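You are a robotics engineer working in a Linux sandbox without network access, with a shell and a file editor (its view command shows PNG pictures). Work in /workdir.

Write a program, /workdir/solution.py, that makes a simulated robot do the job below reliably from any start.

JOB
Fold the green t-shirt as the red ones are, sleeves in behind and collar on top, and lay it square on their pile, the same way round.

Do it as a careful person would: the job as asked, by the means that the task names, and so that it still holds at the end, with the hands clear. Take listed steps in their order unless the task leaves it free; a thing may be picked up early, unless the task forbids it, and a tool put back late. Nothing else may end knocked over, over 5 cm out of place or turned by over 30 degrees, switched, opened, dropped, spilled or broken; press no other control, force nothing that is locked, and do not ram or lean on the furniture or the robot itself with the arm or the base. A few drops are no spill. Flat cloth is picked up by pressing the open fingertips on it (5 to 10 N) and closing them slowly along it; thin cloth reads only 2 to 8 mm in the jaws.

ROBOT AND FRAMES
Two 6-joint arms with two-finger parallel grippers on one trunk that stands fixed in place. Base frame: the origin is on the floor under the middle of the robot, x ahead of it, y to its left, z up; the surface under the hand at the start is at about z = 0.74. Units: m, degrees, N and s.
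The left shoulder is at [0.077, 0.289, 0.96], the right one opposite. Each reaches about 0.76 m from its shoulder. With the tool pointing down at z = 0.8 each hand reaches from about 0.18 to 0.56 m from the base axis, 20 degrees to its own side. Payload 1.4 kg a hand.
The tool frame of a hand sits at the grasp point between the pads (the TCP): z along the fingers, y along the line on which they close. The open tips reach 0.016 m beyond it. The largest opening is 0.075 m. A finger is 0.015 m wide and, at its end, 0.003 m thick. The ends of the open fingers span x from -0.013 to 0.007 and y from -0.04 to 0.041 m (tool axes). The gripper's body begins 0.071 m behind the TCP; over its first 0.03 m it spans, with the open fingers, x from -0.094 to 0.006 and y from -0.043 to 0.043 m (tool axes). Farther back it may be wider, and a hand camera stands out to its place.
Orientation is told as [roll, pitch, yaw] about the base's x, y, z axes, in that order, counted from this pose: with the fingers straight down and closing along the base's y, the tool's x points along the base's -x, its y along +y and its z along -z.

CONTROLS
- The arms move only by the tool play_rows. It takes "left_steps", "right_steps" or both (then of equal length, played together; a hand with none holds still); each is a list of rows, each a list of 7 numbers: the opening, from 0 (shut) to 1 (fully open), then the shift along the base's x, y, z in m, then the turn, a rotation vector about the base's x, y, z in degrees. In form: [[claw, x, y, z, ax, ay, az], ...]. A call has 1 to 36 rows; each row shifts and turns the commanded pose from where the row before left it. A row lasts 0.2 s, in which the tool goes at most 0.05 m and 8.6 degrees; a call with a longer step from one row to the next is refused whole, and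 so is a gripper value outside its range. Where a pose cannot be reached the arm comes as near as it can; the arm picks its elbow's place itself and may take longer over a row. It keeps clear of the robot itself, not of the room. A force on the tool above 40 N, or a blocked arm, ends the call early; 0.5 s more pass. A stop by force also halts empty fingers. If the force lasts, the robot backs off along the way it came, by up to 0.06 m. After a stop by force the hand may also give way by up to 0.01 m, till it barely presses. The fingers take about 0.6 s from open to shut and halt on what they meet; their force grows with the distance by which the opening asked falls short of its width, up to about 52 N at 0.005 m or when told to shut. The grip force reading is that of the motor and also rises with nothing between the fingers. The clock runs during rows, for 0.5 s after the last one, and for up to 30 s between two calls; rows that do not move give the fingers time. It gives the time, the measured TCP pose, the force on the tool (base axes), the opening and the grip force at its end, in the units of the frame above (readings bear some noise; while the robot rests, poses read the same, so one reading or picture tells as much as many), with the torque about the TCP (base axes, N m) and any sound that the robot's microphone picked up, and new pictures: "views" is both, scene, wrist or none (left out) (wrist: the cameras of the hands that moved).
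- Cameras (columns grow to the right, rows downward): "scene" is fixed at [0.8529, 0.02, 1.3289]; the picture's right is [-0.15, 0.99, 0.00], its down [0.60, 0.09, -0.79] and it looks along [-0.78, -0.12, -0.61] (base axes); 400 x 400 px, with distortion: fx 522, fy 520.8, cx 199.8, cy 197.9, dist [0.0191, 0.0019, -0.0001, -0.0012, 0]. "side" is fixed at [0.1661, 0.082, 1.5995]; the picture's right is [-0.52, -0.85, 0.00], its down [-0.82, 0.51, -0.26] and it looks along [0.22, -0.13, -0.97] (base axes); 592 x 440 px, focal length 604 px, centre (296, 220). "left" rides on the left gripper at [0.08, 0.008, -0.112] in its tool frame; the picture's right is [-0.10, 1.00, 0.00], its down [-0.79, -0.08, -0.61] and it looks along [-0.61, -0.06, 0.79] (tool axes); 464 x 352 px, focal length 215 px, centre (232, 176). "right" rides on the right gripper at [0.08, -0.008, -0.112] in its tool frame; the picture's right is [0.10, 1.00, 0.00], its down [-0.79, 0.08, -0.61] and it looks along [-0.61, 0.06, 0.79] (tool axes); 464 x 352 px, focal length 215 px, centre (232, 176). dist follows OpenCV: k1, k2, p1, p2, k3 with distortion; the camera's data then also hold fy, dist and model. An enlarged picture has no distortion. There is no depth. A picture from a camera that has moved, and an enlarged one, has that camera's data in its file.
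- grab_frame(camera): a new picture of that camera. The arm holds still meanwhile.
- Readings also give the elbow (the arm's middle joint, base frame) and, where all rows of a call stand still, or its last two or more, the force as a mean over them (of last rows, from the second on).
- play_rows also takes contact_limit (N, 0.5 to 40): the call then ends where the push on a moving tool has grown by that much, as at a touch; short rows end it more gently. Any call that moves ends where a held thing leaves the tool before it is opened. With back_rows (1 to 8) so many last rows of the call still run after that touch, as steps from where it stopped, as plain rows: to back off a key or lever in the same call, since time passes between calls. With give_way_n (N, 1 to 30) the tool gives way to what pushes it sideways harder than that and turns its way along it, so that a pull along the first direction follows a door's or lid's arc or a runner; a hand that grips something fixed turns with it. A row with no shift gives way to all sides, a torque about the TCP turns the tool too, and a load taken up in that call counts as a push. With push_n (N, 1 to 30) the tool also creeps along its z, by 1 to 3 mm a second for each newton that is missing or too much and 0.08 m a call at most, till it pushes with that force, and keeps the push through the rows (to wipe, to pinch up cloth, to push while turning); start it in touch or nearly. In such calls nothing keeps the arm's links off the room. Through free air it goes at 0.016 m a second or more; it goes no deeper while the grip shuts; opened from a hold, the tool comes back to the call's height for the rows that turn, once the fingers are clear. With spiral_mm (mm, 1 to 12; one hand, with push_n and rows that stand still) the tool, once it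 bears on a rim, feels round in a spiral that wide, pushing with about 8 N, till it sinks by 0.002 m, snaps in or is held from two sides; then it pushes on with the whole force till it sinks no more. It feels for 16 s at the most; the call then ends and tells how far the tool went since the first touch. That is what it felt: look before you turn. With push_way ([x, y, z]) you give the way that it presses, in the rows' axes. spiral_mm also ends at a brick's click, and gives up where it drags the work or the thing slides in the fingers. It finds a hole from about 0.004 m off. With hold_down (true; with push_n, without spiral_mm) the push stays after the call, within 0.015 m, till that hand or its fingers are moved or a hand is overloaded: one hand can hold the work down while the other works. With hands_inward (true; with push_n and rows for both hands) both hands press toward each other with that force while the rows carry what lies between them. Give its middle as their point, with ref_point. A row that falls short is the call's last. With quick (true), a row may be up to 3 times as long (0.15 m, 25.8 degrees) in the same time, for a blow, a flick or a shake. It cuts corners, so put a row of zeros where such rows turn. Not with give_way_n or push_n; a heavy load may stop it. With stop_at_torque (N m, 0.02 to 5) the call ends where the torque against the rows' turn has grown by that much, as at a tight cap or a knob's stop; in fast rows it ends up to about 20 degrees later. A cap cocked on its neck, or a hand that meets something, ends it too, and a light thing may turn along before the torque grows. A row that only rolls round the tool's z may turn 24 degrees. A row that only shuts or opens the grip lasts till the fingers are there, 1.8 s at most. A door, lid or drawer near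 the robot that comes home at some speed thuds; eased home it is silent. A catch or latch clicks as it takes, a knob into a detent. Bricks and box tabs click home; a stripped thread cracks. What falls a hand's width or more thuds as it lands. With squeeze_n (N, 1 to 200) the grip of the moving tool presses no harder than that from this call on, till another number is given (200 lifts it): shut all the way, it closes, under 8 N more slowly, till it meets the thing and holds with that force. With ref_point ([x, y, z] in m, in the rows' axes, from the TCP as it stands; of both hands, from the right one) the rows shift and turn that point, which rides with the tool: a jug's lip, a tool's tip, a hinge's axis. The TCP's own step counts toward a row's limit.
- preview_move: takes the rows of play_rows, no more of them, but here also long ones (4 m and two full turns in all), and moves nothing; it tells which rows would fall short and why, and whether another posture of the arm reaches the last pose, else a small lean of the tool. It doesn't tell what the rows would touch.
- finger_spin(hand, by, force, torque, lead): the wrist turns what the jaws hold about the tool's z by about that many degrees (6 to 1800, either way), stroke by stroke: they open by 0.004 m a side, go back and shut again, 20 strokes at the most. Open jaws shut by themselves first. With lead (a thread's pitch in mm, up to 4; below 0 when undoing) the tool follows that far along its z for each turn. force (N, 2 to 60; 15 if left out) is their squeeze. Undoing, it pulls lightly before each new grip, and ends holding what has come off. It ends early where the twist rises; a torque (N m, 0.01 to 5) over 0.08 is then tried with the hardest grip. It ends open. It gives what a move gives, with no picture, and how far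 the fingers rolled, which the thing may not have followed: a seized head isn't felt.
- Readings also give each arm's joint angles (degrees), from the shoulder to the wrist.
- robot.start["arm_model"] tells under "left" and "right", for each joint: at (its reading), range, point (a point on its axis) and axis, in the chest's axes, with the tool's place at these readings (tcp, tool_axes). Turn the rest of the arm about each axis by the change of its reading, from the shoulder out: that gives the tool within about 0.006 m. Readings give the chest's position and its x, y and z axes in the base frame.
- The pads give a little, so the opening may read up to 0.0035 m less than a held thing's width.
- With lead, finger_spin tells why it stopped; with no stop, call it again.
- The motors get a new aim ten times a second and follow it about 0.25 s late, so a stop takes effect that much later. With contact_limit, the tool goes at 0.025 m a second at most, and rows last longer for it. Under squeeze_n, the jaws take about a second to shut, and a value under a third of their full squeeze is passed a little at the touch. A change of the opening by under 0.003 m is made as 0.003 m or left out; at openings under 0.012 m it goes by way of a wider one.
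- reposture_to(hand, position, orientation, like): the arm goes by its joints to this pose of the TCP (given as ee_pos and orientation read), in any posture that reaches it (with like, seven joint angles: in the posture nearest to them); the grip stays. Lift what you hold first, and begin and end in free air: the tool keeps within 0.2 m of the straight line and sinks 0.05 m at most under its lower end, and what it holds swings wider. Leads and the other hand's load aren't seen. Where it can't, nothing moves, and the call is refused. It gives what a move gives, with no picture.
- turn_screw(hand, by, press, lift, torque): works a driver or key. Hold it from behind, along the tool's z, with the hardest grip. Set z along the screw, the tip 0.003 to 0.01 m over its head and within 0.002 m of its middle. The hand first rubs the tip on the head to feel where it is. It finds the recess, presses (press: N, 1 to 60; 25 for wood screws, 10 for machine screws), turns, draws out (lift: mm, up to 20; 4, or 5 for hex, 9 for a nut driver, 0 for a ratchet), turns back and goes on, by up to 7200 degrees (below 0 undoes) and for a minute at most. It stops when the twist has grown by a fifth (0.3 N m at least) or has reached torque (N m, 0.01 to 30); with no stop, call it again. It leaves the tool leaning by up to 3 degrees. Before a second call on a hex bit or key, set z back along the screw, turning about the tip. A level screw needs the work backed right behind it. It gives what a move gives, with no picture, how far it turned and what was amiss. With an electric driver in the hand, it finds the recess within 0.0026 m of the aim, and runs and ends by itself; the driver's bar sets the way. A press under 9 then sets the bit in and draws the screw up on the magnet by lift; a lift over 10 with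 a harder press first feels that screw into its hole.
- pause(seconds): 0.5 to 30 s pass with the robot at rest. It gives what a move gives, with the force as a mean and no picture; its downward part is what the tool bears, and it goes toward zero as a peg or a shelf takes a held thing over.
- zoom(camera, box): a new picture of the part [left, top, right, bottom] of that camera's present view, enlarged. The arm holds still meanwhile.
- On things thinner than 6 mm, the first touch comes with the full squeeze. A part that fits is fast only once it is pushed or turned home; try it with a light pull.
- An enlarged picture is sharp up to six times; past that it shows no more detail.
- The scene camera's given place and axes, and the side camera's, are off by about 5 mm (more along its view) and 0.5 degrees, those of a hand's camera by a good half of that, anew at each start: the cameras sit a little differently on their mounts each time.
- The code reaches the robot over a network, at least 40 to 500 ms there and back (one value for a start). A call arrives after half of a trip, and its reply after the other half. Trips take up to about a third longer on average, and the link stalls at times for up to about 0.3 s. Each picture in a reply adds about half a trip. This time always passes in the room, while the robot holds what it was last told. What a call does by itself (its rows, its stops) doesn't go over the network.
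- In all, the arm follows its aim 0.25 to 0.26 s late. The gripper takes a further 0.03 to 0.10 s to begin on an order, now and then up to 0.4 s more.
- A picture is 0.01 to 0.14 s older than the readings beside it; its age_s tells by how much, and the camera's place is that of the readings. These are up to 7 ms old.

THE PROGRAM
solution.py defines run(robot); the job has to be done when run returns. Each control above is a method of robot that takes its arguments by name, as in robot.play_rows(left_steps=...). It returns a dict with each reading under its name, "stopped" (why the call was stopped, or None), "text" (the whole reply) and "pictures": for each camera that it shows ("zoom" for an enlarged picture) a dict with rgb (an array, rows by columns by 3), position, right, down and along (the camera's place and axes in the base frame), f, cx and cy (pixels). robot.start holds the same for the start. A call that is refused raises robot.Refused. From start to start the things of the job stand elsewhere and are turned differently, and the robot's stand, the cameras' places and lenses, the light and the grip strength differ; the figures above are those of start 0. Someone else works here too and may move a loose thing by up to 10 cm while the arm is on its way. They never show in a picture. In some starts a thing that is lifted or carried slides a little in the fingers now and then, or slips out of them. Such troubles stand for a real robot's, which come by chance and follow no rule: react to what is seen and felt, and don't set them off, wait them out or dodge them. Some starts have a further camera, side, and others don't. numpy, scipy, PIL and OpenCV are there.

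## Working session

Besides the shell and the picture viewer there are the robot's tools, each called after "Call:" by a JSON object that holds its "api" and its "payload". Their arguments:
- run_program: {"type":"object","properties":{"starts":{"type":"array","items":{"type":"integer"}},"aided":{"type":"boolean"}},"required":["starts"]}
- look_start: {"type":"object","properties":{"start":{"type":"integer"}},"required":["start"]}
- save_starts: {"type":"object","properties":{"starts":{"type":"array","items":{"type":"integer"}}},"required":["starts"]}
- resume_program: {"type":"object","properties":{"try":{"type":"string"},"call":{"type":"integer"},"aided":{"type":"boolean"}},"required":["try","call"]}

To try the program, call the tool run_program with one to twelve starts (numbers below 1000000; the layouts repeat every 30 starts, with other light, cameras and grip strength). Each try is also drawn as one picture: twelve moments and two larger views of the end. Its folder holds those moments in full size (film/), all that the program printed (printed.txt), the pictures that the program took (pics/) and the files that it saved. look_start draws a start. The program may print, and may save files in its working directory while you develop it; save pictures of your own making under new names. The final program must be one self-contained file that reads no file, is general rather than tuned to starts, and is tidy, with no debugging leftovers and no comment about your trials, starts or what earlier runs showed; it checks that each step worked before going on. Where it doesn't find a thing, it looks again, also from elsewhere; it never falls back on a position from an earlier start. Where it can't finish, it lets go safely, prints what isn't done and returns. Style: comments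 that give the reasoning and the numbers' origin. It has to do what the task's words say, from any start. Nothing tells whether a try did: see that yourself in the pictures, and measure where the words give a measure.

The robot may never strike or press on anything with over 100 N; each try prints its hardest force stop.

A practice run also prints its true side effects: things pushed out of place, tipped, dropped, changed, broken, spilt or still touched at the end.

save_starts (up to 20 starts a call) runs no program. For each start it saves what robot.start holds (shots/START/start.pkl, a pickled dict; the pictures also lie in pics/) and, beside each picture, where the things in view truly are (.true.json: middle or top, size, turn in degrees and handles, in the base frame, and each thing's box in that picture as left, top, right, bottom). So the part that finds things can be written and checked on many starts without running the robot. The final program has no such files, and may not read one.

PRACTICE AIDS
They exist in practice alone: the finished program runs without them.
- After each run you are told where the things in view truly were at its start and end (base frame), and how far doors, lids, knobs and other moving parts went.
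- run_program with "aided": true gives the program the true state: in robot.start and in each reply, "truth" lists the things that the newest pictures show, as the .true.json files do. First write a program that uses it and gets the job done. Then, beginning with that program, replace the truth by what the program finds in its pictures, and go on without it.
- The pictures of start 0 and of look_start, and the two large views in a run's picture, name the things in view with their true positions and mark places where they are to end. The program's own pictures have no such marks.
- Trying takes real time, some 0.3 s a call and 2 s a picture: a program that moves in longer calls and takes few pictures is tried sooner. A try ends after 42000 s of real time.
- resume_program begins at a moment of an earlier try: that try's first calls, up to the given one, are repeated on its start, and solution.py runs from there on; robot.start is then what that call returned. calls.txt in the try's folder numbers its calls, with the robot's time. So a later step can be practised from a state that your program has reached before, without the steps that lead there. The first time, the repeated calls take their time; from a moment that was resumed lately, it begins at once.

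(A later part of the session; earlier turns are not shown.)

```bash
cd /workdir; mkdir -p old; mv src/* old/; cat > src/a_arm.py <<'E'
import itertools
import math

import cv2
import numpy as np
from scipy.spatial.transform import Rotation

TABLE = 0.74        # height of the table top, as the task gives it
TIP = 0.016         # the fingertips reach this far beyond the TCP
HANDS = ("left", "right")
SIDE = {"left": 1, "right": -1}
OTHER = {"left": "right", "right": "left"}


class Trouble(Exception):
    """A step did not work; the text says which."""


# ---------------------------------------------------------------- geometry

def rx(deg):
    c, s = math.cos(math.radians(deg)), math.sin(math.radians(deg))
    return np.array([[1, 0, 0], [0, c, -s], [0, s, c]])


def ry(deg):
    c, s = math.cos(math.radians(deg)), math.sin(math.radians(deg))
    return np.array([[c, 0, s], [0, 1, 0], [-s, 0, c]])


def rz(deg):
    c, s = math.cos(math.radians(deg)), math.sin(math.radians(deg))
    return np.array([[c, -s, 0], [s, c, 0], [0, 0, 1]])


def turned(points, deg):
    """Points in the plane, turned about the origin."""
    return np.asarray(points, float) @ rz(deg)[:2, :2].T


def heading(v):
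    return math.degrees(math.atan2(v[1], v[0]))


def way(deg):
    return turned([1, 0], deg)


def wrap(deg, period=360):
    return (deg + period / 2) % period - period / 2


def norm(v):
    return np.linalg.norm(v, axis=-1)


def unit(v):
    return v / (norm(v)[..., None] + 1e-12)


def at(xy, z):
    return np.array([xy[0], xy[1], z])


# ---------------------------------------------------------------- the arms
# Link sizes and joint ranges are those of robot.start["arm_model"], with its
# empty third joint left out. Both arms are alike but for the joints' signs.

LOW = np.array([-148, -88, 2, -88, 2, -118])
HIGH = np.array([173, 118, 175, 88, 178, 118])
UPPER_ARM = 0.264
FOREARM = np.array([0.245, 0, 0.06])
WRIST = 0.074
TOOL = np.array([0.044, 0, 0.1663])     # from the wrist's centre to the TCP
FLANGE = np.array([[0, 0, 1], [0, 1, 0], [-1, 0, 0]])
DOWN = np.diag([-1, 1, -1])             # tool axes with the fingers straight down
SHOULDER = {hand: np.array([0.06, 0.3 * SIDE[hand], 0.96]) for hand in HANDS}


def chain(hand, q):
    """Shoulder, elbow, both wrist joints and TCP, and the tool's axes."""
    R = rz(-SIDE[hand] * q[0])
    shoulder = SHOULDER[hand] + 0.02 * R[:, 0]
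    R = R @ ry(q[1])
    elbow = shoulder + UPPER_ARM * R[:, 2]
    R = R @ ry(q[2] - 90)
    wrist = elbow + R @ FOREARM
    R = R @ ry(q[3])
    centre = wrist + WRIST * R[:, 0]
    R = R @ rz(SIDE[hand] * (q[4] - 90)) @ rx(-SIDE[hand] * q[5]) @ FLANGE
    return np.array([shoulder, elbow, wrist, centre, centre + R @ TOOL]), R


def forward(hand, q):
    joints, R = chain(hand, q)
    return joints[-1], R


def inverse(hand, p, R):
    """Joint angles (elbow up) for a tool pose; None where the arm is too short."""
    w = p - R @ TOOL - SHOULDER[hand]
    azimuth = heading(w)
    M = rz(-azimuth) @ R @ FLANGE.T
    pitch = (math.atan2(-M[2, 0], M[0, 0]) + math.pi / 2) % math.tau - math.pi / 2
    out = math.hypot(w[0], w[1]) - 0.02 - WRIST * math.cos(pitch)
    up = w[2] + WRIST * math.sin(pitch)
    d, fore = math.hypot(out, up), math.hypot(*FOREARM)
    if not 0.03 < d < UPPER_ARM + fore:
        return None
    lift = math.atan2(out, up) - math.acos((UPPER_ARM**2 + d * d - fore**2) / (2 * UPPER_ARM * d))
    bend = math.acos((d * d - UPPER_ARM**2 - fore**2) / (2 * UPPER_ARM * fore))
    bend += math.atan2(FOREARM[2], FOREARM[0])
    s = SIDE[hand]
    return np.degrees([-s * math.radians(azimuth), lift, bend, pitch - lift - bend + math.pi / 2,
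                       math.pi / 2 + s * math.asin(max(-1, min(1, M[1, 0]))),
                       -s * math.atan2(-M[1, 2], M[1, 1])])


def lever(hand, q):
    """How hard the arm's own weight turns each joint, about 1 at full stretch."""
    (shoulder, elbow, wrist, _, tcp), R = chain(hand, q)
    out = rz(-SIDE[hand] * q[0])[:, 0]
    mass = tcp - R @ [0.044, 0, 0.09]
    return np.array([0, (mass + 0.5 * elbow - 1.5 * shoulder) @ out / 0.5, (mass - elbow) @ out / 0.3,
                     (mass - wrist) @ out / 0.15, math.cos(math.radians(q[4])), 0])
E
cat > src/b_cal.py <<'E'


# ---------------------------------------------------------------- pictures

class Grid:
    """A raster on the table, seen from above with the robot at the bottom."""

    def __init__(self, centre, half, step):
        self.corner, self.step = np.asarray(centre, float)[:2] + half, step
        rows, cols = np.round(2 * np.broadcast_to(half, 2) / step).astype(int)
        self.shape = (rows, cols)
        self.xy = self.to_xy(np.dstack(np.meshgrid(np.arange(cols), np.arange(rows)))).astype(np.float32)

    def to_xy(self, px):
        return self.corner - np.asarray(px, float)[..., ::-1] * self.step

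    def to_px(self, xy):
        return ((self.corner - np.asarray(xy, float)[..., :2]) / self.step)[..., ::-1]

    def look_up(self, image, xy):
        px = np.round(self.to_px(xy)).astype(int)
        return image[px[..., 1].clip(0, self.shape[0] - 1), px[..., 0].clip(0, self.shape[1] - 1)]

    def fill(self, polygon):
        mask = np.zeros(self.shape, np.uint8)
        return cv2.fillPoly(mask, [np.round(self.to_px(polygon) * 8).astype(np.int32)], 1, shift=3)


class View:
    """One picture with its camera. R and C (axes and place) are set by Calibration.place."""

    # Outline of the shut gripper in its own camera's picture, with some 10 px to spare.
    GRIPPER = np.array([[232, 132], [315, 235], [375, 262], [385, 352], [80, 352], [85, 262], [150, 235]])

    def __init__(self, camera, picture, q=None):
        self.camera, self.q, self.rgb = camera, q, picture["rgb"]
        self.K = np.array([[picture["f"], 0, picture["cx"] - 0.5],
                           [0, picture.get("fy", picture["f"]), picture["cy"] - 0.5], [0, 0, 1]])
        if "dist" in picture:
            self.rgb = cv2.undistort(self.rgb, self.K, np.array(picture["dist"], float))
        self.R = self.read_R = np.array([picture["right"], picture["down"], picture["along"]]).T
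        self.C = self.read_C = np.array(picture["position"])
        self.free = np.full(self.rgb.shape[:2], 255, np.uint8)
        if q is not None:
            cv2.fillPoly(self.free, [self.GRIPPER], 0)

    def warp(self, image, grid, z=TABLE):
        """The image laid onto the level plane at height z."""
        x, y = grid.corner - self.C[:2]
        A = np.array([[0, -grid.step, x], [-grid.step, 0, y], [0, 0, z - self.C[2]]])
        return cv2.warpPerspective(image, self.K @ self.R.T @ A, grid.shape[::-1],
                                   flags=cv2.INTER_LINEAR | cv2.WARP_INVERSE_MAP)

    def slant(self, grid):
        """Tangent of the angle between each cell's line of sight and the vertical."""
        return np.hypot(grid.xy[..., 0] - self.C[0], grid.xy[..., 1] - self.C[1]) / (self.C[2] - TABLE)

    def sees(self, grid, slant, z=TABLE):
        ahead = (grid.xy - self.C[:2]) @ self.R[:2, 2] + (z - self.C[2]) * self.R[2, 2] > 0
        return ahead & (self.warp(self.free, grid, z) > 250) & (self.slant(grid) < slant)

    def rays(self, xy):
        """Directions to points on the table, in the camera's axes."""
        return unit((np.c_[xy, np.full(len(xy), TABLE)] - self.C) @ self.R)

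    def project(self, points):
        h = (np.asarray(points) - self.C) @ self.R @ self.K.T
        return h[..., :2] / h[..., 2:]


def chroma(rgb):
    """Log green/red and green/blue, which shade leaves alone, and log brightness."""
    r, g, b = np.moveaxis(np.log(cv2.GaussianBlur(rgb, (0, 0), 0.7).astype(np.float32) + 3), -1, 0)
    return g - r, g - b, g


# ---------------------------------------------------------------- calibration

class Calibration:
    """Where the hands and cameras truly are, from how the pictures fit together.

    The joints read some degrees off, which is a few centimetres at the table.
    The unknowns x are found by Gauss-Newton steps so that lines of sight to
    the same feature meet and the wood's grain lies on the table's plane.
    """

    # Expected spread of the unknowns (degrees, m), after the task's figures.
    # Each arm: six joint offsets, its camera's turn and shift, its own shift.
    ARM = [0.8, 1, 1, 2.5, 1.5, 3] + [0.35] * 3 + [0.002] * 3 + [0.006] * 3
    FIXED = [0.5] * 3 + [0.005] * 3
    SPREAD = np.array(ARM * 2 + FIXED * 2 + [0.4] * 4)
    FIRST = {"left": 0, "right": 15, "scene": 30, "side": 36}
    SAG = 0.5                                   # degrees a joint gives at full stretch, to begin with
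    HOME = np.array([30, 35, 85, 60, 90, 30])   # a posture in the middle of the work

    def __init__(self):
        self.x = np.zeros(len(self.SPREAD))

    def offset(self, hand, q):
        """What has to be added to the joints' readings."""
        first = self.FIRST[hand]
        return self.x[first:first + 6] + np.r_[0, self.SAG + self.x[42:], 0] * lever(hand, q)

    def shift(self, hand):
        """The arm's shift as a whole. The TCP reads nearly right in mid-work whatever
        the joints' offsets are, so the shift is expected to make up for them there."""
        first = self.FIRST[hand]
        drift = forward(hand, self.HOME + self.x[first:first + 6])[0] - forward(hand, self.HOME)[0]
        return self.x[first + 12:first + 15] - drift

    def place(self, view):
        first = self.FIRST[view.camera] + (0 if view.q is None else 6)
        turn = Rotation.from_rotvec(self.x[first:first + 3], degrees=True).as_matrix()
        move = self.x[first + 3:first + 6]
        if view.q is None:
            view.R, view.C = turn @ view.read_R, view.read_C + move
        else:
            p0, R0 = forward(view.camera, view.q)
            p, R = forward(view.camera, view.q + self.offset(view.camera, view.q))
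            view.R = R @ turn @ R0.T @ view.read_R
            view.C = p + self.shift(view.camera) + R @ (R0.T @ (view.read_C - p0) + move)
        return view

    def jacobian(self, view):
        """The camera's turn and shift for one spread of each unknown."""
        x, first = self.x.copy(), self.FIRST[view.camera]
        R, C = self.place(view).R, view.C
        J = np.zeros((6, len(x)))
        for k in range(first, first + 6) if view.q is None else [*range(first, first + 15), 42, 43, 44, 45]:
            self.x = x.copy()
            self.x[k] += 0.01 * self.SPREAD[k]
            D = self.place(view).R @ R.T
            J[:, k] = np.r_[D[2, 1], D[0, 2], D[1, 0], view.C - C] / 0.01
        self.x = x
        self.place(view)
        return J

    def fit(self, views):
        """Returns how many pairs of sight lines meet within 3 mm."""
        matches = match_features([self.place(view) for view in views])
        for step, slack in enumerate([0.01, 0.006, 0.004, 0.003, 0.002, 0.002] + [0.0015] * 5):
            J = np.array([self.jacobian(view) for view in views])
            H, g, gaps = sight_line_terms(views, J, matches, slack)
            if step >= 7:   # the grain repeats every few cm, so it only helps from close by
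                H, g = (a + b for a, b in zip((H, g), grain_terms(views, J)))
            self.x = self.x - np.linalg.solve(H + np.eye(len(g)), g + self.x / self.SPREAD) * self.SPREAD
        for view in views:
            self.place(view)
        return int((np.abs(gaps) < 0.003).sum())


def match_features(views):
    """Rows of (view, view, ray, ray) for features seen twice. They are described in
    the top view, where they keep their size and turn from picture to picture."""
    grid = Grid((0.45, 0), (0.55, 0.9), 0.002)
    sift = cv2.SIFT_create(contrastThreshold=0.006, edgeThreshold=12)
    found = []
    for index, view in enumerate(views):
        seen = cv2.erode(view.sees(grid, 1.5).astype(np.uint8), np.ones((15, 15)))
        x, y, w, h = cv2.boundingRect(seen)
        if min(w, h) < 30:
            continue
        grey = np.log(view.warp(view.rgb, grid)[y:y + h, x:x + w].mean(2, dtype=np.float32) + 8)
        grey = cv2.GaussianBlur(grey, (0, 0), 1) - cv2.blur(grey, (61, 61))
        grey = (grey * 150 + 128).clip(0, 255).astype(np.uint8)
        upright = {key.pt: cv2.KeyPoint(*key.pt, key.size, 0, key.response, key.octave)
                   for key in sift.detect(grey, seen[y:y + h, x:x + w])}
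        if len(upright) >= 5:
            keys, looks = sift.compute(grey, list(upright.values()))
            found.append((index, grid.to_xy(np.array([key.pt for key in keys]) + (x, y)), looks))
    rows = [np.zeros((0, 8))]
    for (i, a, looks_a), (j, b, looks_b) in itertools.combinations(found, 2):
        unlike = np.sqrt(np.abs((looks_a**2).sum(1)[:, None] + (looks_b**2).sum(1) - 2 * looks_a @ looks_b.T))
        unlike[norm(a[:, None] - b) > 0.08] = 600       # farther apart than the readings can err
        partner = unlike.argmin(1)
        best, second = np.partition(unlike, 1, axis=1)[:, :2].T
        good = (best < 0.78 * second) & (best < 230) & (unlike.argmin(0)[partner] == np.arange(len(a)))
        if good.sum() >= 4:
            rows.append(np.c_[np.tile([i, j], (good.sum(), 1)),
                              views[i].rays(a[good]), views[j].rays(b[partner[good]])])
    return np.concatenate(rows)


def sight_line_terms(views, J, matches, slack):
    """Normal equations for the gaps between matched sight lines (Cauchy weights)."""
    R, C = np.array([v.R for v in views]), np.array([v.C for v in views])
    i, j = matches[:, :2].T.astype(int)
    a, b = np.einsum("nij,nj->ni", R[i], matches[:, 2:5]), np.einsum("nij,nj->ni", R[j], matches[:, 5:])
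    sine, across, base = norm(np.cross(a, b)) + 1e-9, unit(np.cross(a, b)), C[j] - C[i]
    to_a = a * ((np.cross(base, b) * across).sum(1) / sine)[:, None]
    to_b = b * ((np.cross(base, a) * across).sum(1) / sine)[:, None]
    gaps = (base * across).sum(1)
    slopes = (np.einsum("ni,nik->nk", np.c_[np.cross(to_b, across), across], J[j])
              - np.einsum("ni,nik->nk", np.c_[np.cross(to_a, across), across], J[i]))
    on_table = np.abs(C[i, 2] + to_a[:, 2] - TABLE - 0.03) < 0.07 + 5 * slack
    weight = (sine > 0.08) * on_table / (1 + (gaps / slack)**2) / 0.003**2
    return slopes.T @ (slopes * weight[:, None]), slopes.T @ (weight * gaps), gaps


def grain_terms(views, J):
    """Normal equations for how each view's wood grain differs from the mean of all."""
    grid = Grid((0.5, 0), (0.5, 0.9), 0.004)
    xy = grid.xy[::2, ::2].reshape(-1, 2)
    count, total, total_slopes = np.zeros(len(xy)), np.zeros(len(xy)), np.zeros((len(xy), J.shape[2]))
    samples = []
    for view, J_view in zip(views, J):
        green_red, green_blue, light = chroma(view.rgb)
        wood = (green_blue > 0.22) & (green_red < 0) & (green_red > -0.55) & (light > 4.2)
        wood = view.sees(grid, 1.3) & (view.warp(wood.astype(np.uint8) * 255, grid) > 250)
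        cells = np.flatnonzero(cv2.erode(wood.astype(np.uint8), np.ones((13, 13)))[::2, ::2])
        if len(cells) < 100:
            continue
        grain = view.warp(light - green_blue, grid)     # blue shows the grain best
        grain = cv2.GaussianBlur(grain, (0, 0), 1.2) - cv2.GaussianBlur(grain, (0, 0), 3.5)
        value, dx, dy = (image[::2, ::2].ravel()[cells] for image in (grain, *np.gradient(grain, -grid.step)))
        sight = np.c_[xy[cells], np.full(len(cells), TABLE)] - view.C
        normal = np.c_[dx, dy, -(dx * sight[:, 0] + dy * sight[:, 1]) / sight[:, 2]]
        slopes = -np.c_[np.cross(sight, normal), normal] @ J_view / value.std()
        samples.append((cells, value / value.std(), slopes))
        count[cells] += 1
        total[cells] += value / value.std()
        total_slopes[cells] += slopes
    H, g = np.zeros((J.shape[2],) * 2), np.zeros(J.shape[2])
    for cells, value, slopes in samples:
        miss, slopes = value - total[cells] / count[cells], slopes - total_slopes[cells] / count[cells, None]
        weight = 0.3 / (1 + (miss / 0.5)**2)    # low, as neighbouring cells err together
        H += slopes.T @ (slopes * weight[:, None])
        g += slopes.T @ (weight * miss)
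    return H, g
E
cat > src/c_rig.py <<'E'


# ---------------------------------------------------------------- moving

class Rig:
    """The robot with its calibration. Postures (q) are joint readings, poses are true."""

    def __init__(self, robot):
        self.robot, self.reply = robot, robot.start
        self.calibration = Calibration()
        self.shift = {hand: np.zeros(3) for hand in HANDS}
        self.aim = {hand: self.posture(hand) for hand in HANDS}     # what the motors were last told
        self.grip = {hand: float(self.width(hand) > 0.02) for hand in HANDS}
        self.walls = []

    def posture(self, hand):
        return np.delete(self.reply[hand + "_joint angles"], 2)

    def width(self, hand):
        return self.reply[hand + "_gripper_width"]

    def pose(self, hand, q=None):
        q = self.posture(hand) if q is None else q
        p, R = forward(hand, q + self.calibration.offset(hand, q))
        return p + self.shift[hand], R

    def solve(self, hand, p, R):
        """The posture for a true pose, or None. It stays 2 degrees inside the joints'
        ranges, and short of the straight elbow, where small steps swing the joints."""
        q = inverse(hand, p - self.shift[hand], R)
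        if q is None:
            return None
        q = q - self.calibration.offset(hand, q)
        return q if (q > LOW + 2).all() and (q < HIGH - 2).all() and q[2] > 26 else None

    def calibrate(self, views):
        count = self.calibration.fit(views)
        self.shift = {hand: self.calibration.shift(hand) for hand in HANDS}
        return count

    def view(self, camera, picture=None):
        if picture is None:
            picture = self.robot.grab_frame(camera=camera)["pictures"][camera]
        return self.calibration.place(View(camera, picture, self.posture(camera) if camera in HANDS else None))

    def wrist_views(self):
        """The hand cameras' pictures that came with the last move."""
        return [self.view(hand, self.reply["pictures"][hand]) for hand in HANDS if hand in self.reply["pictures"]]

    def rows(self, hand, postures, grips):
        poses = [forward(hand, q) for q in (self.aim[hand], *postures)]
        return [[float(grip), *(p1 - p0).tolist(), *Rotation.from_matrix(R1 @ R0.T).as_rotvec(degrees=True).tolist()]
                for (p0, R0), (p1, R1), grip in zip(poses, poses[1:], grips)]

    def play(self, postures, grips=None, **options):
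        """Plays one row for each posture (hand -> list). True if all rows were played."""
        count = len(next(iter(postures.values())))
        grips = {hand: np.broadcast_to((grips or {}).get(hand, self.grip[hand]), count) for hand in postures}
        views = options.pop("views", "none")
        for first in range(0, count, 36):
            part = slice(first, first + 36)
            steps = {hand + "_steps": self.rows(hand, postures[hand][part], grips[hand][part]) for hand in postures}
            if max(max(norm(np.array(r)[:, 1:4]).max() / 0.05, norm(np.array(r)[:, 4:]).max() / 8.6)
                   for r in steps.values()) > 0.99:
                options["quick"] = True
            self.reply = self.robot.play_rows(views=views if part.stop >= count else "none", **steps, **options)
            for hand in postures:
                self.aim[hand], self.grip[hand] = postures[hand][part][-1], float(grips[hand][part][-1])
            if self.reply["stopped"] or "out of reach" in self.reply["text"]:
                self.aim.update({hand: self.posture(hand) for hand in postures})
                return False
        return True

    def spaced(self, routes, speed):
        """Routes (hand -> equally many postures) cut into rows at about `speed` m/s.
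        The joints go straight from posture to posture, so they stay in their ranges."""
        routes = {hand: np.array([self.aim[hand], *route]) for hand, route in routes.items()}
        knots = np.arange(len(next(iter(routes.values()))))
        fine = np.linspace(0, knots[-1], 6 * knots[-1] + 1)
        rows = np.full(len(fine) - 1, 1e-4)
        for hand, route in routes.items():
            poses = [forward(hand, q) for q in np.array([np.interp(fine, knots, joint) for joint in route.T]).T]
            shift = norm(np.diff([p for p, _ in poses], axis=0))
            turns = Rotation.from_matrix([R for _, R in poses])
            turn = np.degrees((turns[1:] * turns[:-1].inv()).magnitude())
            rows = np.maximum(rows, np.maximum(shift / (0.2 * speed), turn / min(22, max(8, 40 * speed))))
        clock = np.r_[0, np.cumsum(rows)]
        stops = np.interp(np.linspace(0, clock[-1], math.ceil(clock[-1]) + 1)[1:], clock, fine)
        return {hand: list(np.array([np.interp(stops, knots, joint) for joint in route.T]).T)
                for hand, route in routes.items()}

    def move(self, routes, speed=0.24, grips=None, rest=0, **options):
        postures = {hand: path + path[-1:] * rest for hand, path in self.spaced(routes, speed).items()}
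        return self.play(postures, grips, **options)


def leaning(hand, p, yaw, tilt):
    """Tool axes for fingers closing across `yaw`, their tips swung out from the shoulder."""
    out = heading(p - SHOULDER[hand])
    return rz(out) @ ry(-tilt) @ rz(yaw - out) @ DOWN


def level(yaw, tilt):
    """Tool axes with both fingertips equally high, swung out along `yaw`."""
    return rz(yaw) @ ry(-tilt) @ DOWN


# Postures for the first look round: high, low and far, with the wrist turned
# each way, so that every joint's offset shows. They keep within 0.45 m of the
# robot's middle, since walls aren't known yet, and the hands 0.25 m apart.
LOOK_ROUND = np.array([
    [28, 10, 89, 79, 90, 6], [25, 30, 84, 66, 90, 30], [20, 10, 70, 85, 70, 100], [10, 30, 60, 86, 90, 110],
    [-10, 25, 70, 80, 65, 90], [-22, 8, 88, 82, 90, 35], [0, -11, 91, 80, 90, 0], [8, 45, 58, 58, 90, 0],
    [15, 28, 96, 56, 100, -35], [20, 10, 70, 85, 110, -70], [10, 20, 65, 85, 120, -90], [10, 30, 60, 86, 90, -110],
    [-15, 23, 76, 72, 90, -40], [24, 5, 88, 84, 90, 20]], float)


def look_round(rig):
    views = []
    for q in LOOK_ROUND:
        rig.move({hand: [q] for hand in HANDS}, 0.4, {hand: 0 for hand in HANDS}, rest=1, views="wrist")
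        views += rig.wrist_views()
    return views + [rig.view(camera) for camera in ("scene", "side") if camera in rig.robot.start["pictures"]]
E
cat > tools/dev.py <<'E'


# ======================= development harness (not part of the final program)
import time, pickle, os, traceback
cv2.setNumThreads(1)
np.set_printoptions(precision=3, suppress=True, linewidth=200)
_T0 = time.time()
_N = [0]
def log(*a):
    with open('log.txt', 'a') as f: print(*a, file=f)
def _plain(v):
    if isinstance(v, dict): return {k: _plain(x) for k, x in v.items()}
    if isinstance(v, (list, tuple)): return [_plain(x) for x in v]
    if type(v).__module__ in ('numpy', 'builtins') : return v
    return {'__cls__': type(v).__name__, **{k: _plain(x) for k, x in vars(v).items() if k not in ('robot', 'xy', 'reply')}}
def trace(tag, *a, **data):
    log('   #', tag, *a)
    if data:
        with open(f'tr_{_N[0]:03d}_{tag}.pkl', 'wb') as f: pickle.dump(_plain(dict(data, truth=_TR[0], call=_N[0])), f)
_TR = [None]
class Recorder:
    def __init__(s, robot): s._r = robot; s.start = robot.start; s.Refused = robot.Refused; s._truth(robot.start)
    def _truth(s, r):
        for t in r.get('truth') or []:
            if 'green' in t['name'] and t != _TR[0]:
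                _TR[0] = t; log('   T', {k: t.get(k) for k in ('own_corners', 'neck', 'lies_open', 'top_z')})
    def __getattr__(s, name):
        def call(**kw):
            r = getattr(s._r, name)(**kw); _N[0] += 1
            o = f"{_N[0]} [{r.get('time', 0):.1f}|{time.time()-_T0:.0f}] {name}"
            if name == 'play_rows':
                for h in HANDS:
                    if h + '_steps' in kw: o += f" {h[0]}{len(kw[h+'_steps'])}:{np.array(r[h+'_ee_pos'])} F{r[h+'_ft_force']} w{r[h+'_gripper_width']}"
            for k, v in r.items():
                if k not in ('stopped', 'text', 'time', 'pictures', 'truth', 'chest position', 'chest axes', 'arm_model', 'stops so far') and not k.startswith(('left_', 'right_')) and 'joints allow' not in k: o += f' |!! {k}: {v}'
            log(o); s._truth(r)
            return r
        return call
E
cat > tools/mk.sh <<'E'
#!/bin/bash
# usage: mk.sh exp/file.py   (dev build: src/*.py + harness + experiment)
cd /workdir; (echo "import os;os.environ['OPENBLAS_NUM_THREADS']='1'"; cat src/*.py tools/dev.py "$@") > solution.py; python3 -c "import ast;ast.parse(open('solution.py').read())"; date
E
cat > exp/e4.py <<'E'
def run(robot):
    robot=Recorder(robot);rig=Rig(robot)
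    views=look_round(rig);n=rig.calibrate(views)
    trace('cal',n,rig.calibration.x,rig.shift,views=views,x=rig.calibration.x)
    D=[]
    for px,py,yaw,tilt in [(0.3,0.24,0,0),(0.45,0.24,60,0),(0.6,0.24,0,24),(0.68,0.24,0,40)]:
        Q=lambda h,z:rig.solve(h,np.array([px,py*SIDE[h],z]),level(yaw*SIDE[h],tilt))
        rig.move({h:[Q(h,0.85),Q(h,0.78)] for h in HANDS},grips={h:0.6 for h in HANDS})
        for z in (0.765,0.755,0.745,0.735,0.725):
            rig.move({h:[Q(h,z)] for h in HANDS},rest=2)
            for h in HANDS:
                D.append((h,px,z,rig.aim[h],rig.posture(h),rig.reply[h+'_ft_force'],rig.pose(h)))
                log('  ',h,px,z,rig.pose(h)[0],rig.aim[h]-rig.posture(h))
        rig.move({h:[Q(h,0.76)] for h in HANDS},rest=2)
        if px in (0.3,0.6):
            rig.play({h:[rig.aim[h]]*10 for h in HANDS},push_n=7);log(rig.reply['text'])
        rig.move({h:[Q(h,0.85)] for h in HANDS},rest=2)
        for h in HANDS: log('  up',h,rig.pose(h)[0],rig.aim[h]-rig.posture(h));rig.aim[h]=rig.posture(h)
    trace('press',D=D)
E
tools/mk.sh exp/e4.py; python3 - <<'E'
import sys;sys.path.insert(0,'/workdir')
from solution import *
for q in LOOK_ROUND:
    J,R=chain('left',q);print(J[-1],J[:,1].max().round(2),J[:,1].min().round(2),(J[-1]+R@[.08,0,-.112]),(R@[-.61,0,.79]).round(2))
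E
```

```text
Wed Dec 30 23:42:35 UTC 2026
[0.307 0.164 0.999] 0.29 0.15 [0.229 0.195 1.108] [ 0.59 -0.24 -0.77]
[0.379 0.127 0.903] 0.29 0.13 [0.299 0.12  1.015] [ 0.61  0.05 -0.79]
[0.365 0.085 1.115] 0.29 0.09 [0.333 0.059 1.247] [ 0.24  0.23 -0.94]
[0.475 0.185 1.01 ] 0.3 0.18 [0.481 0.107 1.124] [-0.05  0.59 -0.8 ]
[0.472 0.261 1.032] 0.37 0.26 [0.465 0.234 1.167] [ 0.05  0.23 -0.97]
[0.328 0.381 1.014] 0.42 0.31 [0.281 0.313 1.124] [ 0.36  0.52 -0.77]
[0.301 0.3   1.08 ] 0.3 0.3 [0.188 0.3   1.158] [ 0.84  0.   -0.53]
[0.551 0.231 0.908] 0.3 0.23 [0.44  0.247 0.988] [ 0.83 -0.12 -0.55]
[0.407 0.263 0.872] 0.29 0.2 [0.35  0.305 0.991] [ 0.43 -0.33 -0.84]
[0.41  0.274 1.109] 0.29 0.19 [0.365 0.325 1.228] [ 0.33 -0.4  -0.85]
[0.458 0.353 1.096] 0.35 0.24 [0.437 0.37  1.231] [ 0.15 -0.16 -0.97]
[0.489 0.266 1.01 ] 0.3 0.23 [0.522 0.337 1.124] [-0.25 -0.54 -0.8 ]
[0.419 0.425 0.981] 0.43 0.31 [0.33  0.455 1.082] [ 0.67 -0.23 -0.71]
[0.293 0.18  1.028] 0.29 0.18 [0.208 0.188 1.136] [ 0.65 -0.06 -0.76]
```

```bash
cd /workdir && ls && wc -l src/*.py tools/* exp/*
```

```text
exp
old
pics
runs
shots
solution.py
src
start0
tools
v
PLAN: calibrate -> lowest-point regrasps on table until diagonal (sleeve tip + opposite hem corner) -> 2-hand lay-down -> fit folded template -> hem corners -> lay face down
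  -> side folds -> half fold -> ONE-handed carry to pile (left arm can't reach it).
  125 src/a_arm.py
  229 src/b_cal.py
  123 src/c_rig.py
   49 tools/ba0.py
   34 tools/ba1.py
   41 tools/ba2.py
   38 tools/dev.py
   30 tools/geo.py
    3 tools/mk.sh
   20 tools/sheet.py
   10 tools/summ.py
   28 tools/tcal.py
   35 tools/tcal2.py
   16 tools/tkin.py
   12 tools/vis.py
   18 exp/e1.py
   21 exp/e2.py
   17 exp/e3.py
   19 exp/e4.py
  868 total
```

```bash
cd /workdir && cat src/a_arm.py src/b_cal.py
```

```text
import itertools
import math

import cv2
import numpy as np
from scipy.spatial.transform import Rotation

TABLE = 0.74        # height of the table top, as the task gives it
TIP = 0.016         # the fingertips reach this far beyond the TCP
HANDS = ("left", "right")
SIDE = {"left": 1, "right": -1}
OTHER = {"left": "right", "right": "left"}


class Trouble(Exception):
    """A step did not work; the text says which."""


# ---------------------------------------------------------------- geometry

def rx(deg):
    c, s = math.cos(math.radians(deg)), math.sin(math.radians(deg))
    return np.array([[1, 0, 0], [0, c, -s], [0, s, c]])


def ry(deg):
    c, s = math.cos(math.radians(deg)), math.sin(math.radians(deg))
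    return np.array([[c, 0, s], [0, 1, 0], [-s, 0, c]])


def rz(deg):
    c, s = math.cos(math.radians(deg)), math.sin(math.radians(deg))
    return np.array([[c, -s, 0], [s, c, 0], [0, 0, 1]])


def turned(points, deg):
    """Points in the plane, turned about the origin."""
    return np.asarray(points, float) @ rz(deg)[:2, :2].T


def heading(v):
    return math.degrees(math.atan2(v[1], v[0]))


def way(deg):
    return turned([1, 0], deg)


def wrap(deg, period=360):
    return (deg + period / 2) % period - period / 2


def norm(v):
    return np.linalg.norm(v, axis=-1)


def unit(v):
    return v / (norm(v)[..., None] + 1e-12)


def at(xy, z):
    return np.array([xy[0], xy[1], z])


# ---------------------------------------------------------------- the arms
# Link sizes and joint ranges are those of robot.start["arm_model"], with its
# empty third joint left out. Both arms are alike but for the joints' signs.

LOW = np.array([-148, -88, 2, -88, 2, -118])
HIGH = np.array([173, 118, 175, 88, 178, 118])
UPPER_ARM = 0.264
FOREARM = np.array([0.245, 0, 0.06])
WRIST = 0.074
TOOL = np.array([0.044, 0, 0.1663])     # from the wrist's centre to the TCP
FLANGE = np.array([[0, 0, 1], [0, 1, 0], [-1, 0, 0]])
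DOWN = np.diag([-1, 1, -1])             # tool axes with the fingers straight down
SHOULDER = {hand: np.array([0.06, 0.3 * SIDE[hand], 0.96]) for hand in HANDS}


def chain(hand, q):
    """Shoulder, elbow, both wrist joints and TCP, and the tool's axes."""
    R = rz(-SIDE[hand] * q[0])
    shoulder = SHOULDER[hand] + 0.02 * R[:, 0]
    R = R @ ry(q[1])
    elbow = shoulder + UPPER_ARM * R[:, 2]
    R = R @ ry(q[2] - 90)
    wrist = elbow + R @ FOREARM
    R = R @ ry(q[3])
    centre = wrist + WRIST * R[:, 0]
    R = R @ rz(SIDE[hand] * (q[4] - 90)) @ rx(-SIDE[hand] * q[5]) @ FLANGE
    return np.array([shoulder, elbow, wrist, centre, centre + R @ TOOL]), R


def forward(hand, q):
    joints, R = chain(hand, q)
    return joints[-1], R


def inverse(hand, p, R):
    """Joint angles (elbow up) for a tool pose; None where the arm is too short."""
    w = p - R @ TOOL - SHOULDER[hand]
    azimuth = heading(w)
    M = rz(-azimuth) @ R @ FLANGE.T
    pitch = (math.atan2(-M[2, 0], M[0, 0]) + math.pi / 2) % math.tau - math.pi / 2
    out = math.hypot(w[0], w[1]) - 0.02 - WRIST * math.cos(pitch)
    up = w[2] + WRIST * math.sin(pitch)
    d, fore = math.hypot(out, up), math.hypot(*FOREARM)
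    if not 0.03 < d < UPPER_ARM + fore:
        return None
    lift = math.atan2(out, up) - math.acos((UPPER_ARM**2 + d * d - fore**2) / (2 * UPPER_ARM * d))
    bend = math.acos((d * d - UPPER_ARM**2 - fore**2) / (2 * UPPER_ARM * fore))
    bend += math.atan2(FOREARM[2], FOREARM[0])
    s = SIDE[hand]
    return np.degrees([-s * math.radians(azimuth), lift, bend, pitch - lift - bend + math.pi / 2,
                       math.pi / 2 + s * math.asin(max(-1, min(1, M[1, 0]))),
                       -s * math.atan2(-M[1, 2], M[1, 1])])


def lever(hand, q):
    """How hard the arm's own weight turns each joint, about 1 at full stretch."""
    (shoulder, elbow, wrist, _, tcp), R = chain(hand, q)
    out = rz(-SIDE[hand] * q[0])[:, 0]
    mass = tcp - R @ [0.044, 0, 0.09]
    return np.array([0, (mass + 0.5 * elbow - 1.5 * shoulder) @ out / 0.5, (mass - elbow) @ out / 0.3,
                     (mass - wrist) @ out / 0.15, math.cos(math.radians(q[4])), 0])


# ---------------------------------------------------------------- pictures

class Grid:
    """A raster on the table, seen from above with the robot at the bottom."""

    def __init__(self, centre, half, step):
        self.corner, self.step = np.asarray(centre, float)[:2] + half, step
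        rows, cols = np.round(2 * np.broadcast_to(half, 2) / step).astype(int)
        self.shape = (rows, cols)
        self.xy = self.to_xy(np.dstack(np.meshgrid(np.arange(cols), np.arange(rows)))).astype(np.float32)

    def to_xy(self, px):
        return self.corner - np.asarray(px, float)[..., ::-1] * self.step

    def to_px(self, xy):
        return ((self.corner - np.asarray(xy, float)[..., :2]) / self.step)[..., ::-1]

    def look_up(self, image, xy):
        px = np.round(self.to_px(xy)).astype(int)
        return image[px[..., 1].clip(0, self.shape[0] - 1), px[..., 0].clip(0, self.shape[1] - 1)]

    def fill(self, polygon):
        mask = np.zeros(self.shape, np.uint8)
        return cv2.fillPoly(mask, [np.round(self.to_px(polygon) * 8).astype(np.int32)], 1, shift=3)


class View:
    """One picture with its camera. R and C (axes and place) are set by Calibration.place."""

    # Outline of the shut gripper in its own camera's picture, with some 10 px to spare.
    GRIPPER = np.array([[232, 132], [315, 235], [375, 262], [385, 352], [80, 352], [85, 262], [150, 235]])

    def __init__(self, camera, picture, q=None):
        self.camera, self.q, self.rgb = camera, q, picture["rgb"]
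        self.K = np.array([[picture["f"], 0, picture["cx"] - 0.5],
                           [0, picture.get("fy", picture["f"]), picture["cy"] - 0.5], [0, 0, 1]])
        if "dist" in picture:
            self.rgb = cv2.undistort(self.rgb, self.K, np.array(picture["dist"], float))
        self.R = self.read_R = np.array([picture["right"], picture["down"], picture["along"]]).T
        self.C = self.read_C = np.array(picture["position"])
        self.free = np.full(self.rgb.shape[:2], 255, np.uint8)
        if q is not None:
            cv2.fillPoly(self.free, [self.GRIPPER], 0)

    def warp(self, image, grid, z=TABLE):
        """The image laid onto the level plane at height z."""
        x, y = grid.corner - self.C[:2]
        A = np.array([[0, -grid.step, x], [-grid.step, 0, y], [0, 0, z - self.C[2]]])
        return cv2.warpPerspective(image, self.K @ self.R.T @ A, grid.shape[::-1],
                                   flags=cv2.INTER_LINEAR | cv2.WARP_INVERSE_MAP)

    def slant(self, grid):
        """Tangent of the angle between each cell's line of sight and the vertical."""
        return np.hypot(grid.xy[..., 0] - self.C[0], grid.xy[..., 1] - self.C[1]) / (self.C[2] - TABLE)

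    def sees(self, grid, slant, z=TABLE):
        ahead = (grid.xy - self.C[:2]) @ self.R[:2, 2] + (z - self.C[2]) * self.R[2, 2] > 0
        return ahead & (self.warp(self.free, grid, z) > 250) & (self.slant(grid) < slant)

    def rays(self, xy):
        """Directions to points on the table, in the camera's axes."""
        return unit((np.c_[xy, np.full(len(xy), TABLE)] - self.C) @ self.R)

    def project(self, points):
        h = (np.asarray(points) - self.C) @ self.R @ self.K.T
        return h[..., :2] / h[..., 2:]


def chroma(rgb):
    """Log green/red and green/blue, which shade leaves alone, and log brightness."""
    r, g, b = np.moveaxis(np.log(cv2.GaussianBlur(rgb, (0, 0), 0.7).astype(np.float32) + 3), -1, 0)
    return g - r, g - b, g


# ---------------------------------------------------------------- calibration

class Calibration:
    """Where the hands and cameras truly are, from how the pictures fit together.

    The joints read some degrees off, which is a few centimetres at the table.
    The unknowns x are found by Gauss-Newton steps so that lines of sight to
    the same feature meet and the wood's grain lies on the table's plane.
    """

    # Expected spread of the unknowns (degrees, m), after the task's figures.
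    # Each arm: six joint offsets, its camera's turn and shift, its own shift.
    ARM = [0.8, 1, 1, 2.5, 1.5, 3] + [0.35] * 3 + [0.002] * 3 + [0.006] * 3
    FIXED = [0.5] * 3 + [0.005] * 3
    SPREAD = np.array(ARM * 2 + FIXED * 2 + [0.4] * 4)
    FIRST = {"left": 0, "right": 15, "scene": 30, "side": 36}
    SAG = 0.5                                   # degrees a joint gives at full stretch, to begin with
    HOME = np.array([30, 35, 85, 60, 90, 30])   # a posture in the middle of the work

    def __init__(self):
        self.x = np.zeros(len(self.SPREAD))

    def offset(self, hand, q):
        """What has to be added to the joints' readings."""
        first = self.FIRST[hand]
        return self.x[first:first + 6] + np.r_[0, self.SAG + self.x[42:], 0] * lever(hand, q)

    def shift(self, hand):
        """The arm's shift as a whole. The TCP reads nearly right in mid-work whatever
        the joints' offsets are, so the shift is expected to make up for them there."""
        first = self.FIRST[hand]
        drift = forward(hand, self.HOME + self.x[first:first + 6])[0] - forward(hand, self.HOME)[0]
        return self.x[first + 12:first + 15] - drift

    def place(self, view):
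        first = self.FIRST[view.camera] + (0 if view.q is None else 6)
        turn = Rotation.from_rotvec(self.x[first:first + 3], degrees=True).as_matrix()
        move = self.x[first + 3:first + 6]
        if view.q is None:
            view.R, view.C = turn @ view.read_R, view.read_C + move
        else:
            p0, R0 = forward(view.camera, view.q)
            p, R = forward(view.camera, view.q + self.offset(view.camera, view.q))
            view.R = R @ turn @ R0.T @ view.read_R
            view.C = p + self.shift(view.camera) + R @ (R0.T @ (view.read_C - p0) + move)
        return view

    def jacobian(self, view):
        """The camera's turn and shift for one spread of each unknown."""
        x, first = self.x.copy(), self.FIRST[view.camera]
        R, C = self.place(view).R, view.C
        J = np.zeros((6, len(x)))
        for k in range(first, first + 6) if view.q is None else [*range(first, first + 15), 42, 43, 44, 45]:
            self.x = x.copy()
            self.x[k] += 0.01 * self.SPREAD[k]
            D = self.place(view).R @ R.T
            J[:, k] = np.r_[D[2, 1], D[0, 2], D[1, 0], view.C - C] / 0.01
        self.x = x
        self.place(view)
        return J

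    def fit(self, views):
        """Returns how many pairs of sight lines meet within 3 mm."""
        matches = match_features([self.place(view) for view in views])
        for step, slack in enumerate([0.01, 0.006, 0.004, 0.003, 0.002, 0.002] + [0.0015] * 5):
            J = np.array([self.jacobian(view) for view in views])
            H, g, gaps = sight_line_terms(views, J, matches, slack)
            if step >= 7:   # the grain repeats every few cm, so it only helps from close by
                H, g = (a + b for a, b in zip((H, g), grain_terms(views, J)))
            self.x = self.x - np.linalg.solve(H + np.eye(len(g)), g + self.x / self.SPREAD) * self.SPREAD
        for view in views:
            self.place(view)
        return int((np.abs(gaps) < 0.003).sum())


def match_features(views):
    """Rows of (view, view, ray, ray) for features seen twice. They are described in
    the top view, where they keep their size and turn from picture to picture."""
    grid = Grid((0.45, 0), (0.55, 0.9), 0.002)
    sift = cv2.SIFT_create(contrastThreshold=0.006, edgeThreshold=12)
    found = []
    for index, view in enumerate(views):
        seen = cv2.erode(view.sees(grid, 1.5).astype(np.uint8), np.ones((15, 15)))
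        x, y, w, h = cv2.boundingRect(seen)
        if min(w, h) < 30:
            continue
        grey = np.log(view.warp(view.rgb, grid)[y:y + h, x:x + w].mean(2, dtype=np.float32) + 8)
        grey = cv2.GaussianBlur(grey, (0, 0), 1) - cv2.blur(grey, (61, 61))
        grey = (grey * 150 + 128).clip(0, 255).astype(np.uint8)
        upright = {key.pt: cv2.KeyPoint(*key.pt, key.size, 0, key.response, key.octave)
                   for key in sift.detect(grey, seen[y:y + h, x:x + w])}
        if len(upright) >= 5:
            keys, looks = sift.compute(grey, list(upright.values()))
            found.append((index, grid.to_xy(np.array([key.pt for key in keys]) + (x, y)), looks))
    rows = [np.zeros((0, 8))]
    for (i, a, looks_a), (j, b, looks_b) in itertools.combinations(found, 2):
        unlike = np.sqrt(np.abs((looks_a**2).sum(1)[:, None] + (looks_b**2).sum(1) - 2 * looks_a @ looks_b.T))
        unlike[norm(a[:, None] - b) > 0.08] = 600       # farther apart than the readings can err
        partner = unlike.argmin(1)
        best, second = np.partition(unlike, 1, axis=1)[:, :2].T
        good = (best < 0.78 * second) & (best < 230) & (unlike.argmin(0)[partner] == np.arange(len(a)))
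        if good.sum() >= 4:
            rows.append(np.c_[np.tile([i, j], (good.sum(), 1)),
                              views[i].rays(a[good]), views[j].rays(b[partner[good]])])
    return np.concatenate(rows)


def sight_line_terms(views, J, matches, slack):
    """Normal equations for the gaps between matched sight lines (Cauchy weights)."""
    R, C = np.array([v.R for v in views]), np.array([v.C for v in views])
    i, j = matches[:, :2].T.astype(int)
    a, b = np.einsum("nij,nj->ni", R[i], matches[:, 2:5]), np.einsum("nij,nj->ni", R[j], matches[:, 5:])
    sine, across, base = norm(np.cross(a, b)) + 1e-9, unit(np.cross(a, b)), C[j] - C[i]
    to_a = a * ((np.cross(base, b) * across).sum(1) / sine)[:, None]
    to_b = b * ((np.cross(base, a) * across).sum(1) / sine)[:, None]
    gaps = (base * across).sum(1)
    slopes = (np.einsum("ni,nik->nk", np.c_[np.cross(to_b, across), across], J[j])
              - np.einsum("ni,nik->nk", np.c_[np.cross(to_a, across), across], J[i]))
    on_table = np.abs(C[i, 2] + to_a[:, 2] - TABLE - 0.03) < 0.07 + 5 * slack
    weight = (sine > 0.08) * on_table / (1 + (gaps / slack)**2) / 0.003**2
    return slopes.T @ (slopes * weight[:, None]), slopes.T @ (weight * gaps), gaps


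def grain_terms(views, J):
    """Normal equations for how each view's wood grain differs from the mean of all."""
    grid = Grid((0.5, 0), (0.5, 0.9), 0.004)
    xy = grid.xy[::2, ::2].reshape(-1, 2)
    count, total, total_slopes = np.zeros(len(xy)), np.zeros(len(xy)), np.zeros((len(xy), J.shape[2]))
    samples = []
    for view, J_view in zip(views, J):
        green_red, green_blue, light = chroma(view.rgb)
        wood = (green_blue > 0.22) & (green_red < 0) & (green_red > -0.55) & (light > 4.2)
        wood = view.sees(grid, 1.3) & (view.warp(wood.astype(np.uint8) * 255, grid) > 250)
        cells = np.flatnonzero(cv2.erode(wood.astype(np.uint8), np.ones((13, 13)))[::2, ::2])
        if len(cells) < 100:
            continue
        grain = view.warp(light - green_blue, grid)     # blue shows the grain best
        grain = cv2.GaussianBlur(grain, (0, 0), 1.2) - cv2.GaussianBlur(grain, (0, 0), 3.5)
        value, dx, dy = (image[::2, ::2].ravel()[cells] for image in (grain, *np.gradient(grain, -grid.step)))
        sight = np.c_[xy[cells], np.full(len(cells), TABLE)] - view.C
        normal = np.c_[dx, dy, -(dx * sight[:, 0] + dy * sight[:, 1]) / sight[:, 2]]
        slopes = -np.c_[np.cross(sight, normal), normal] @ J_view / value.std()
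        samples.append((cells, value / value.std(), slopes))
        count[cells] += 1
        total[cells] += value / value.std()
        total_slopes[cells] += slopes
    H, g = np.zeros((J.shape[2],) * 2), np.zeros(J.shape[2])
    for cells, value, slopes in samples:
        miss, slopes = value - total[cells] / count[cells], slopes - total_slopes[cells] / count[cells, None]
        weight = 0.3 / (1 + (miss / 0.5)**2)    # low, as neighbouring cells err together
        H += slopes.T @ (slopes * weight[:, None])
        g += slopes.T @ (weight * miss)
    return H, g
```

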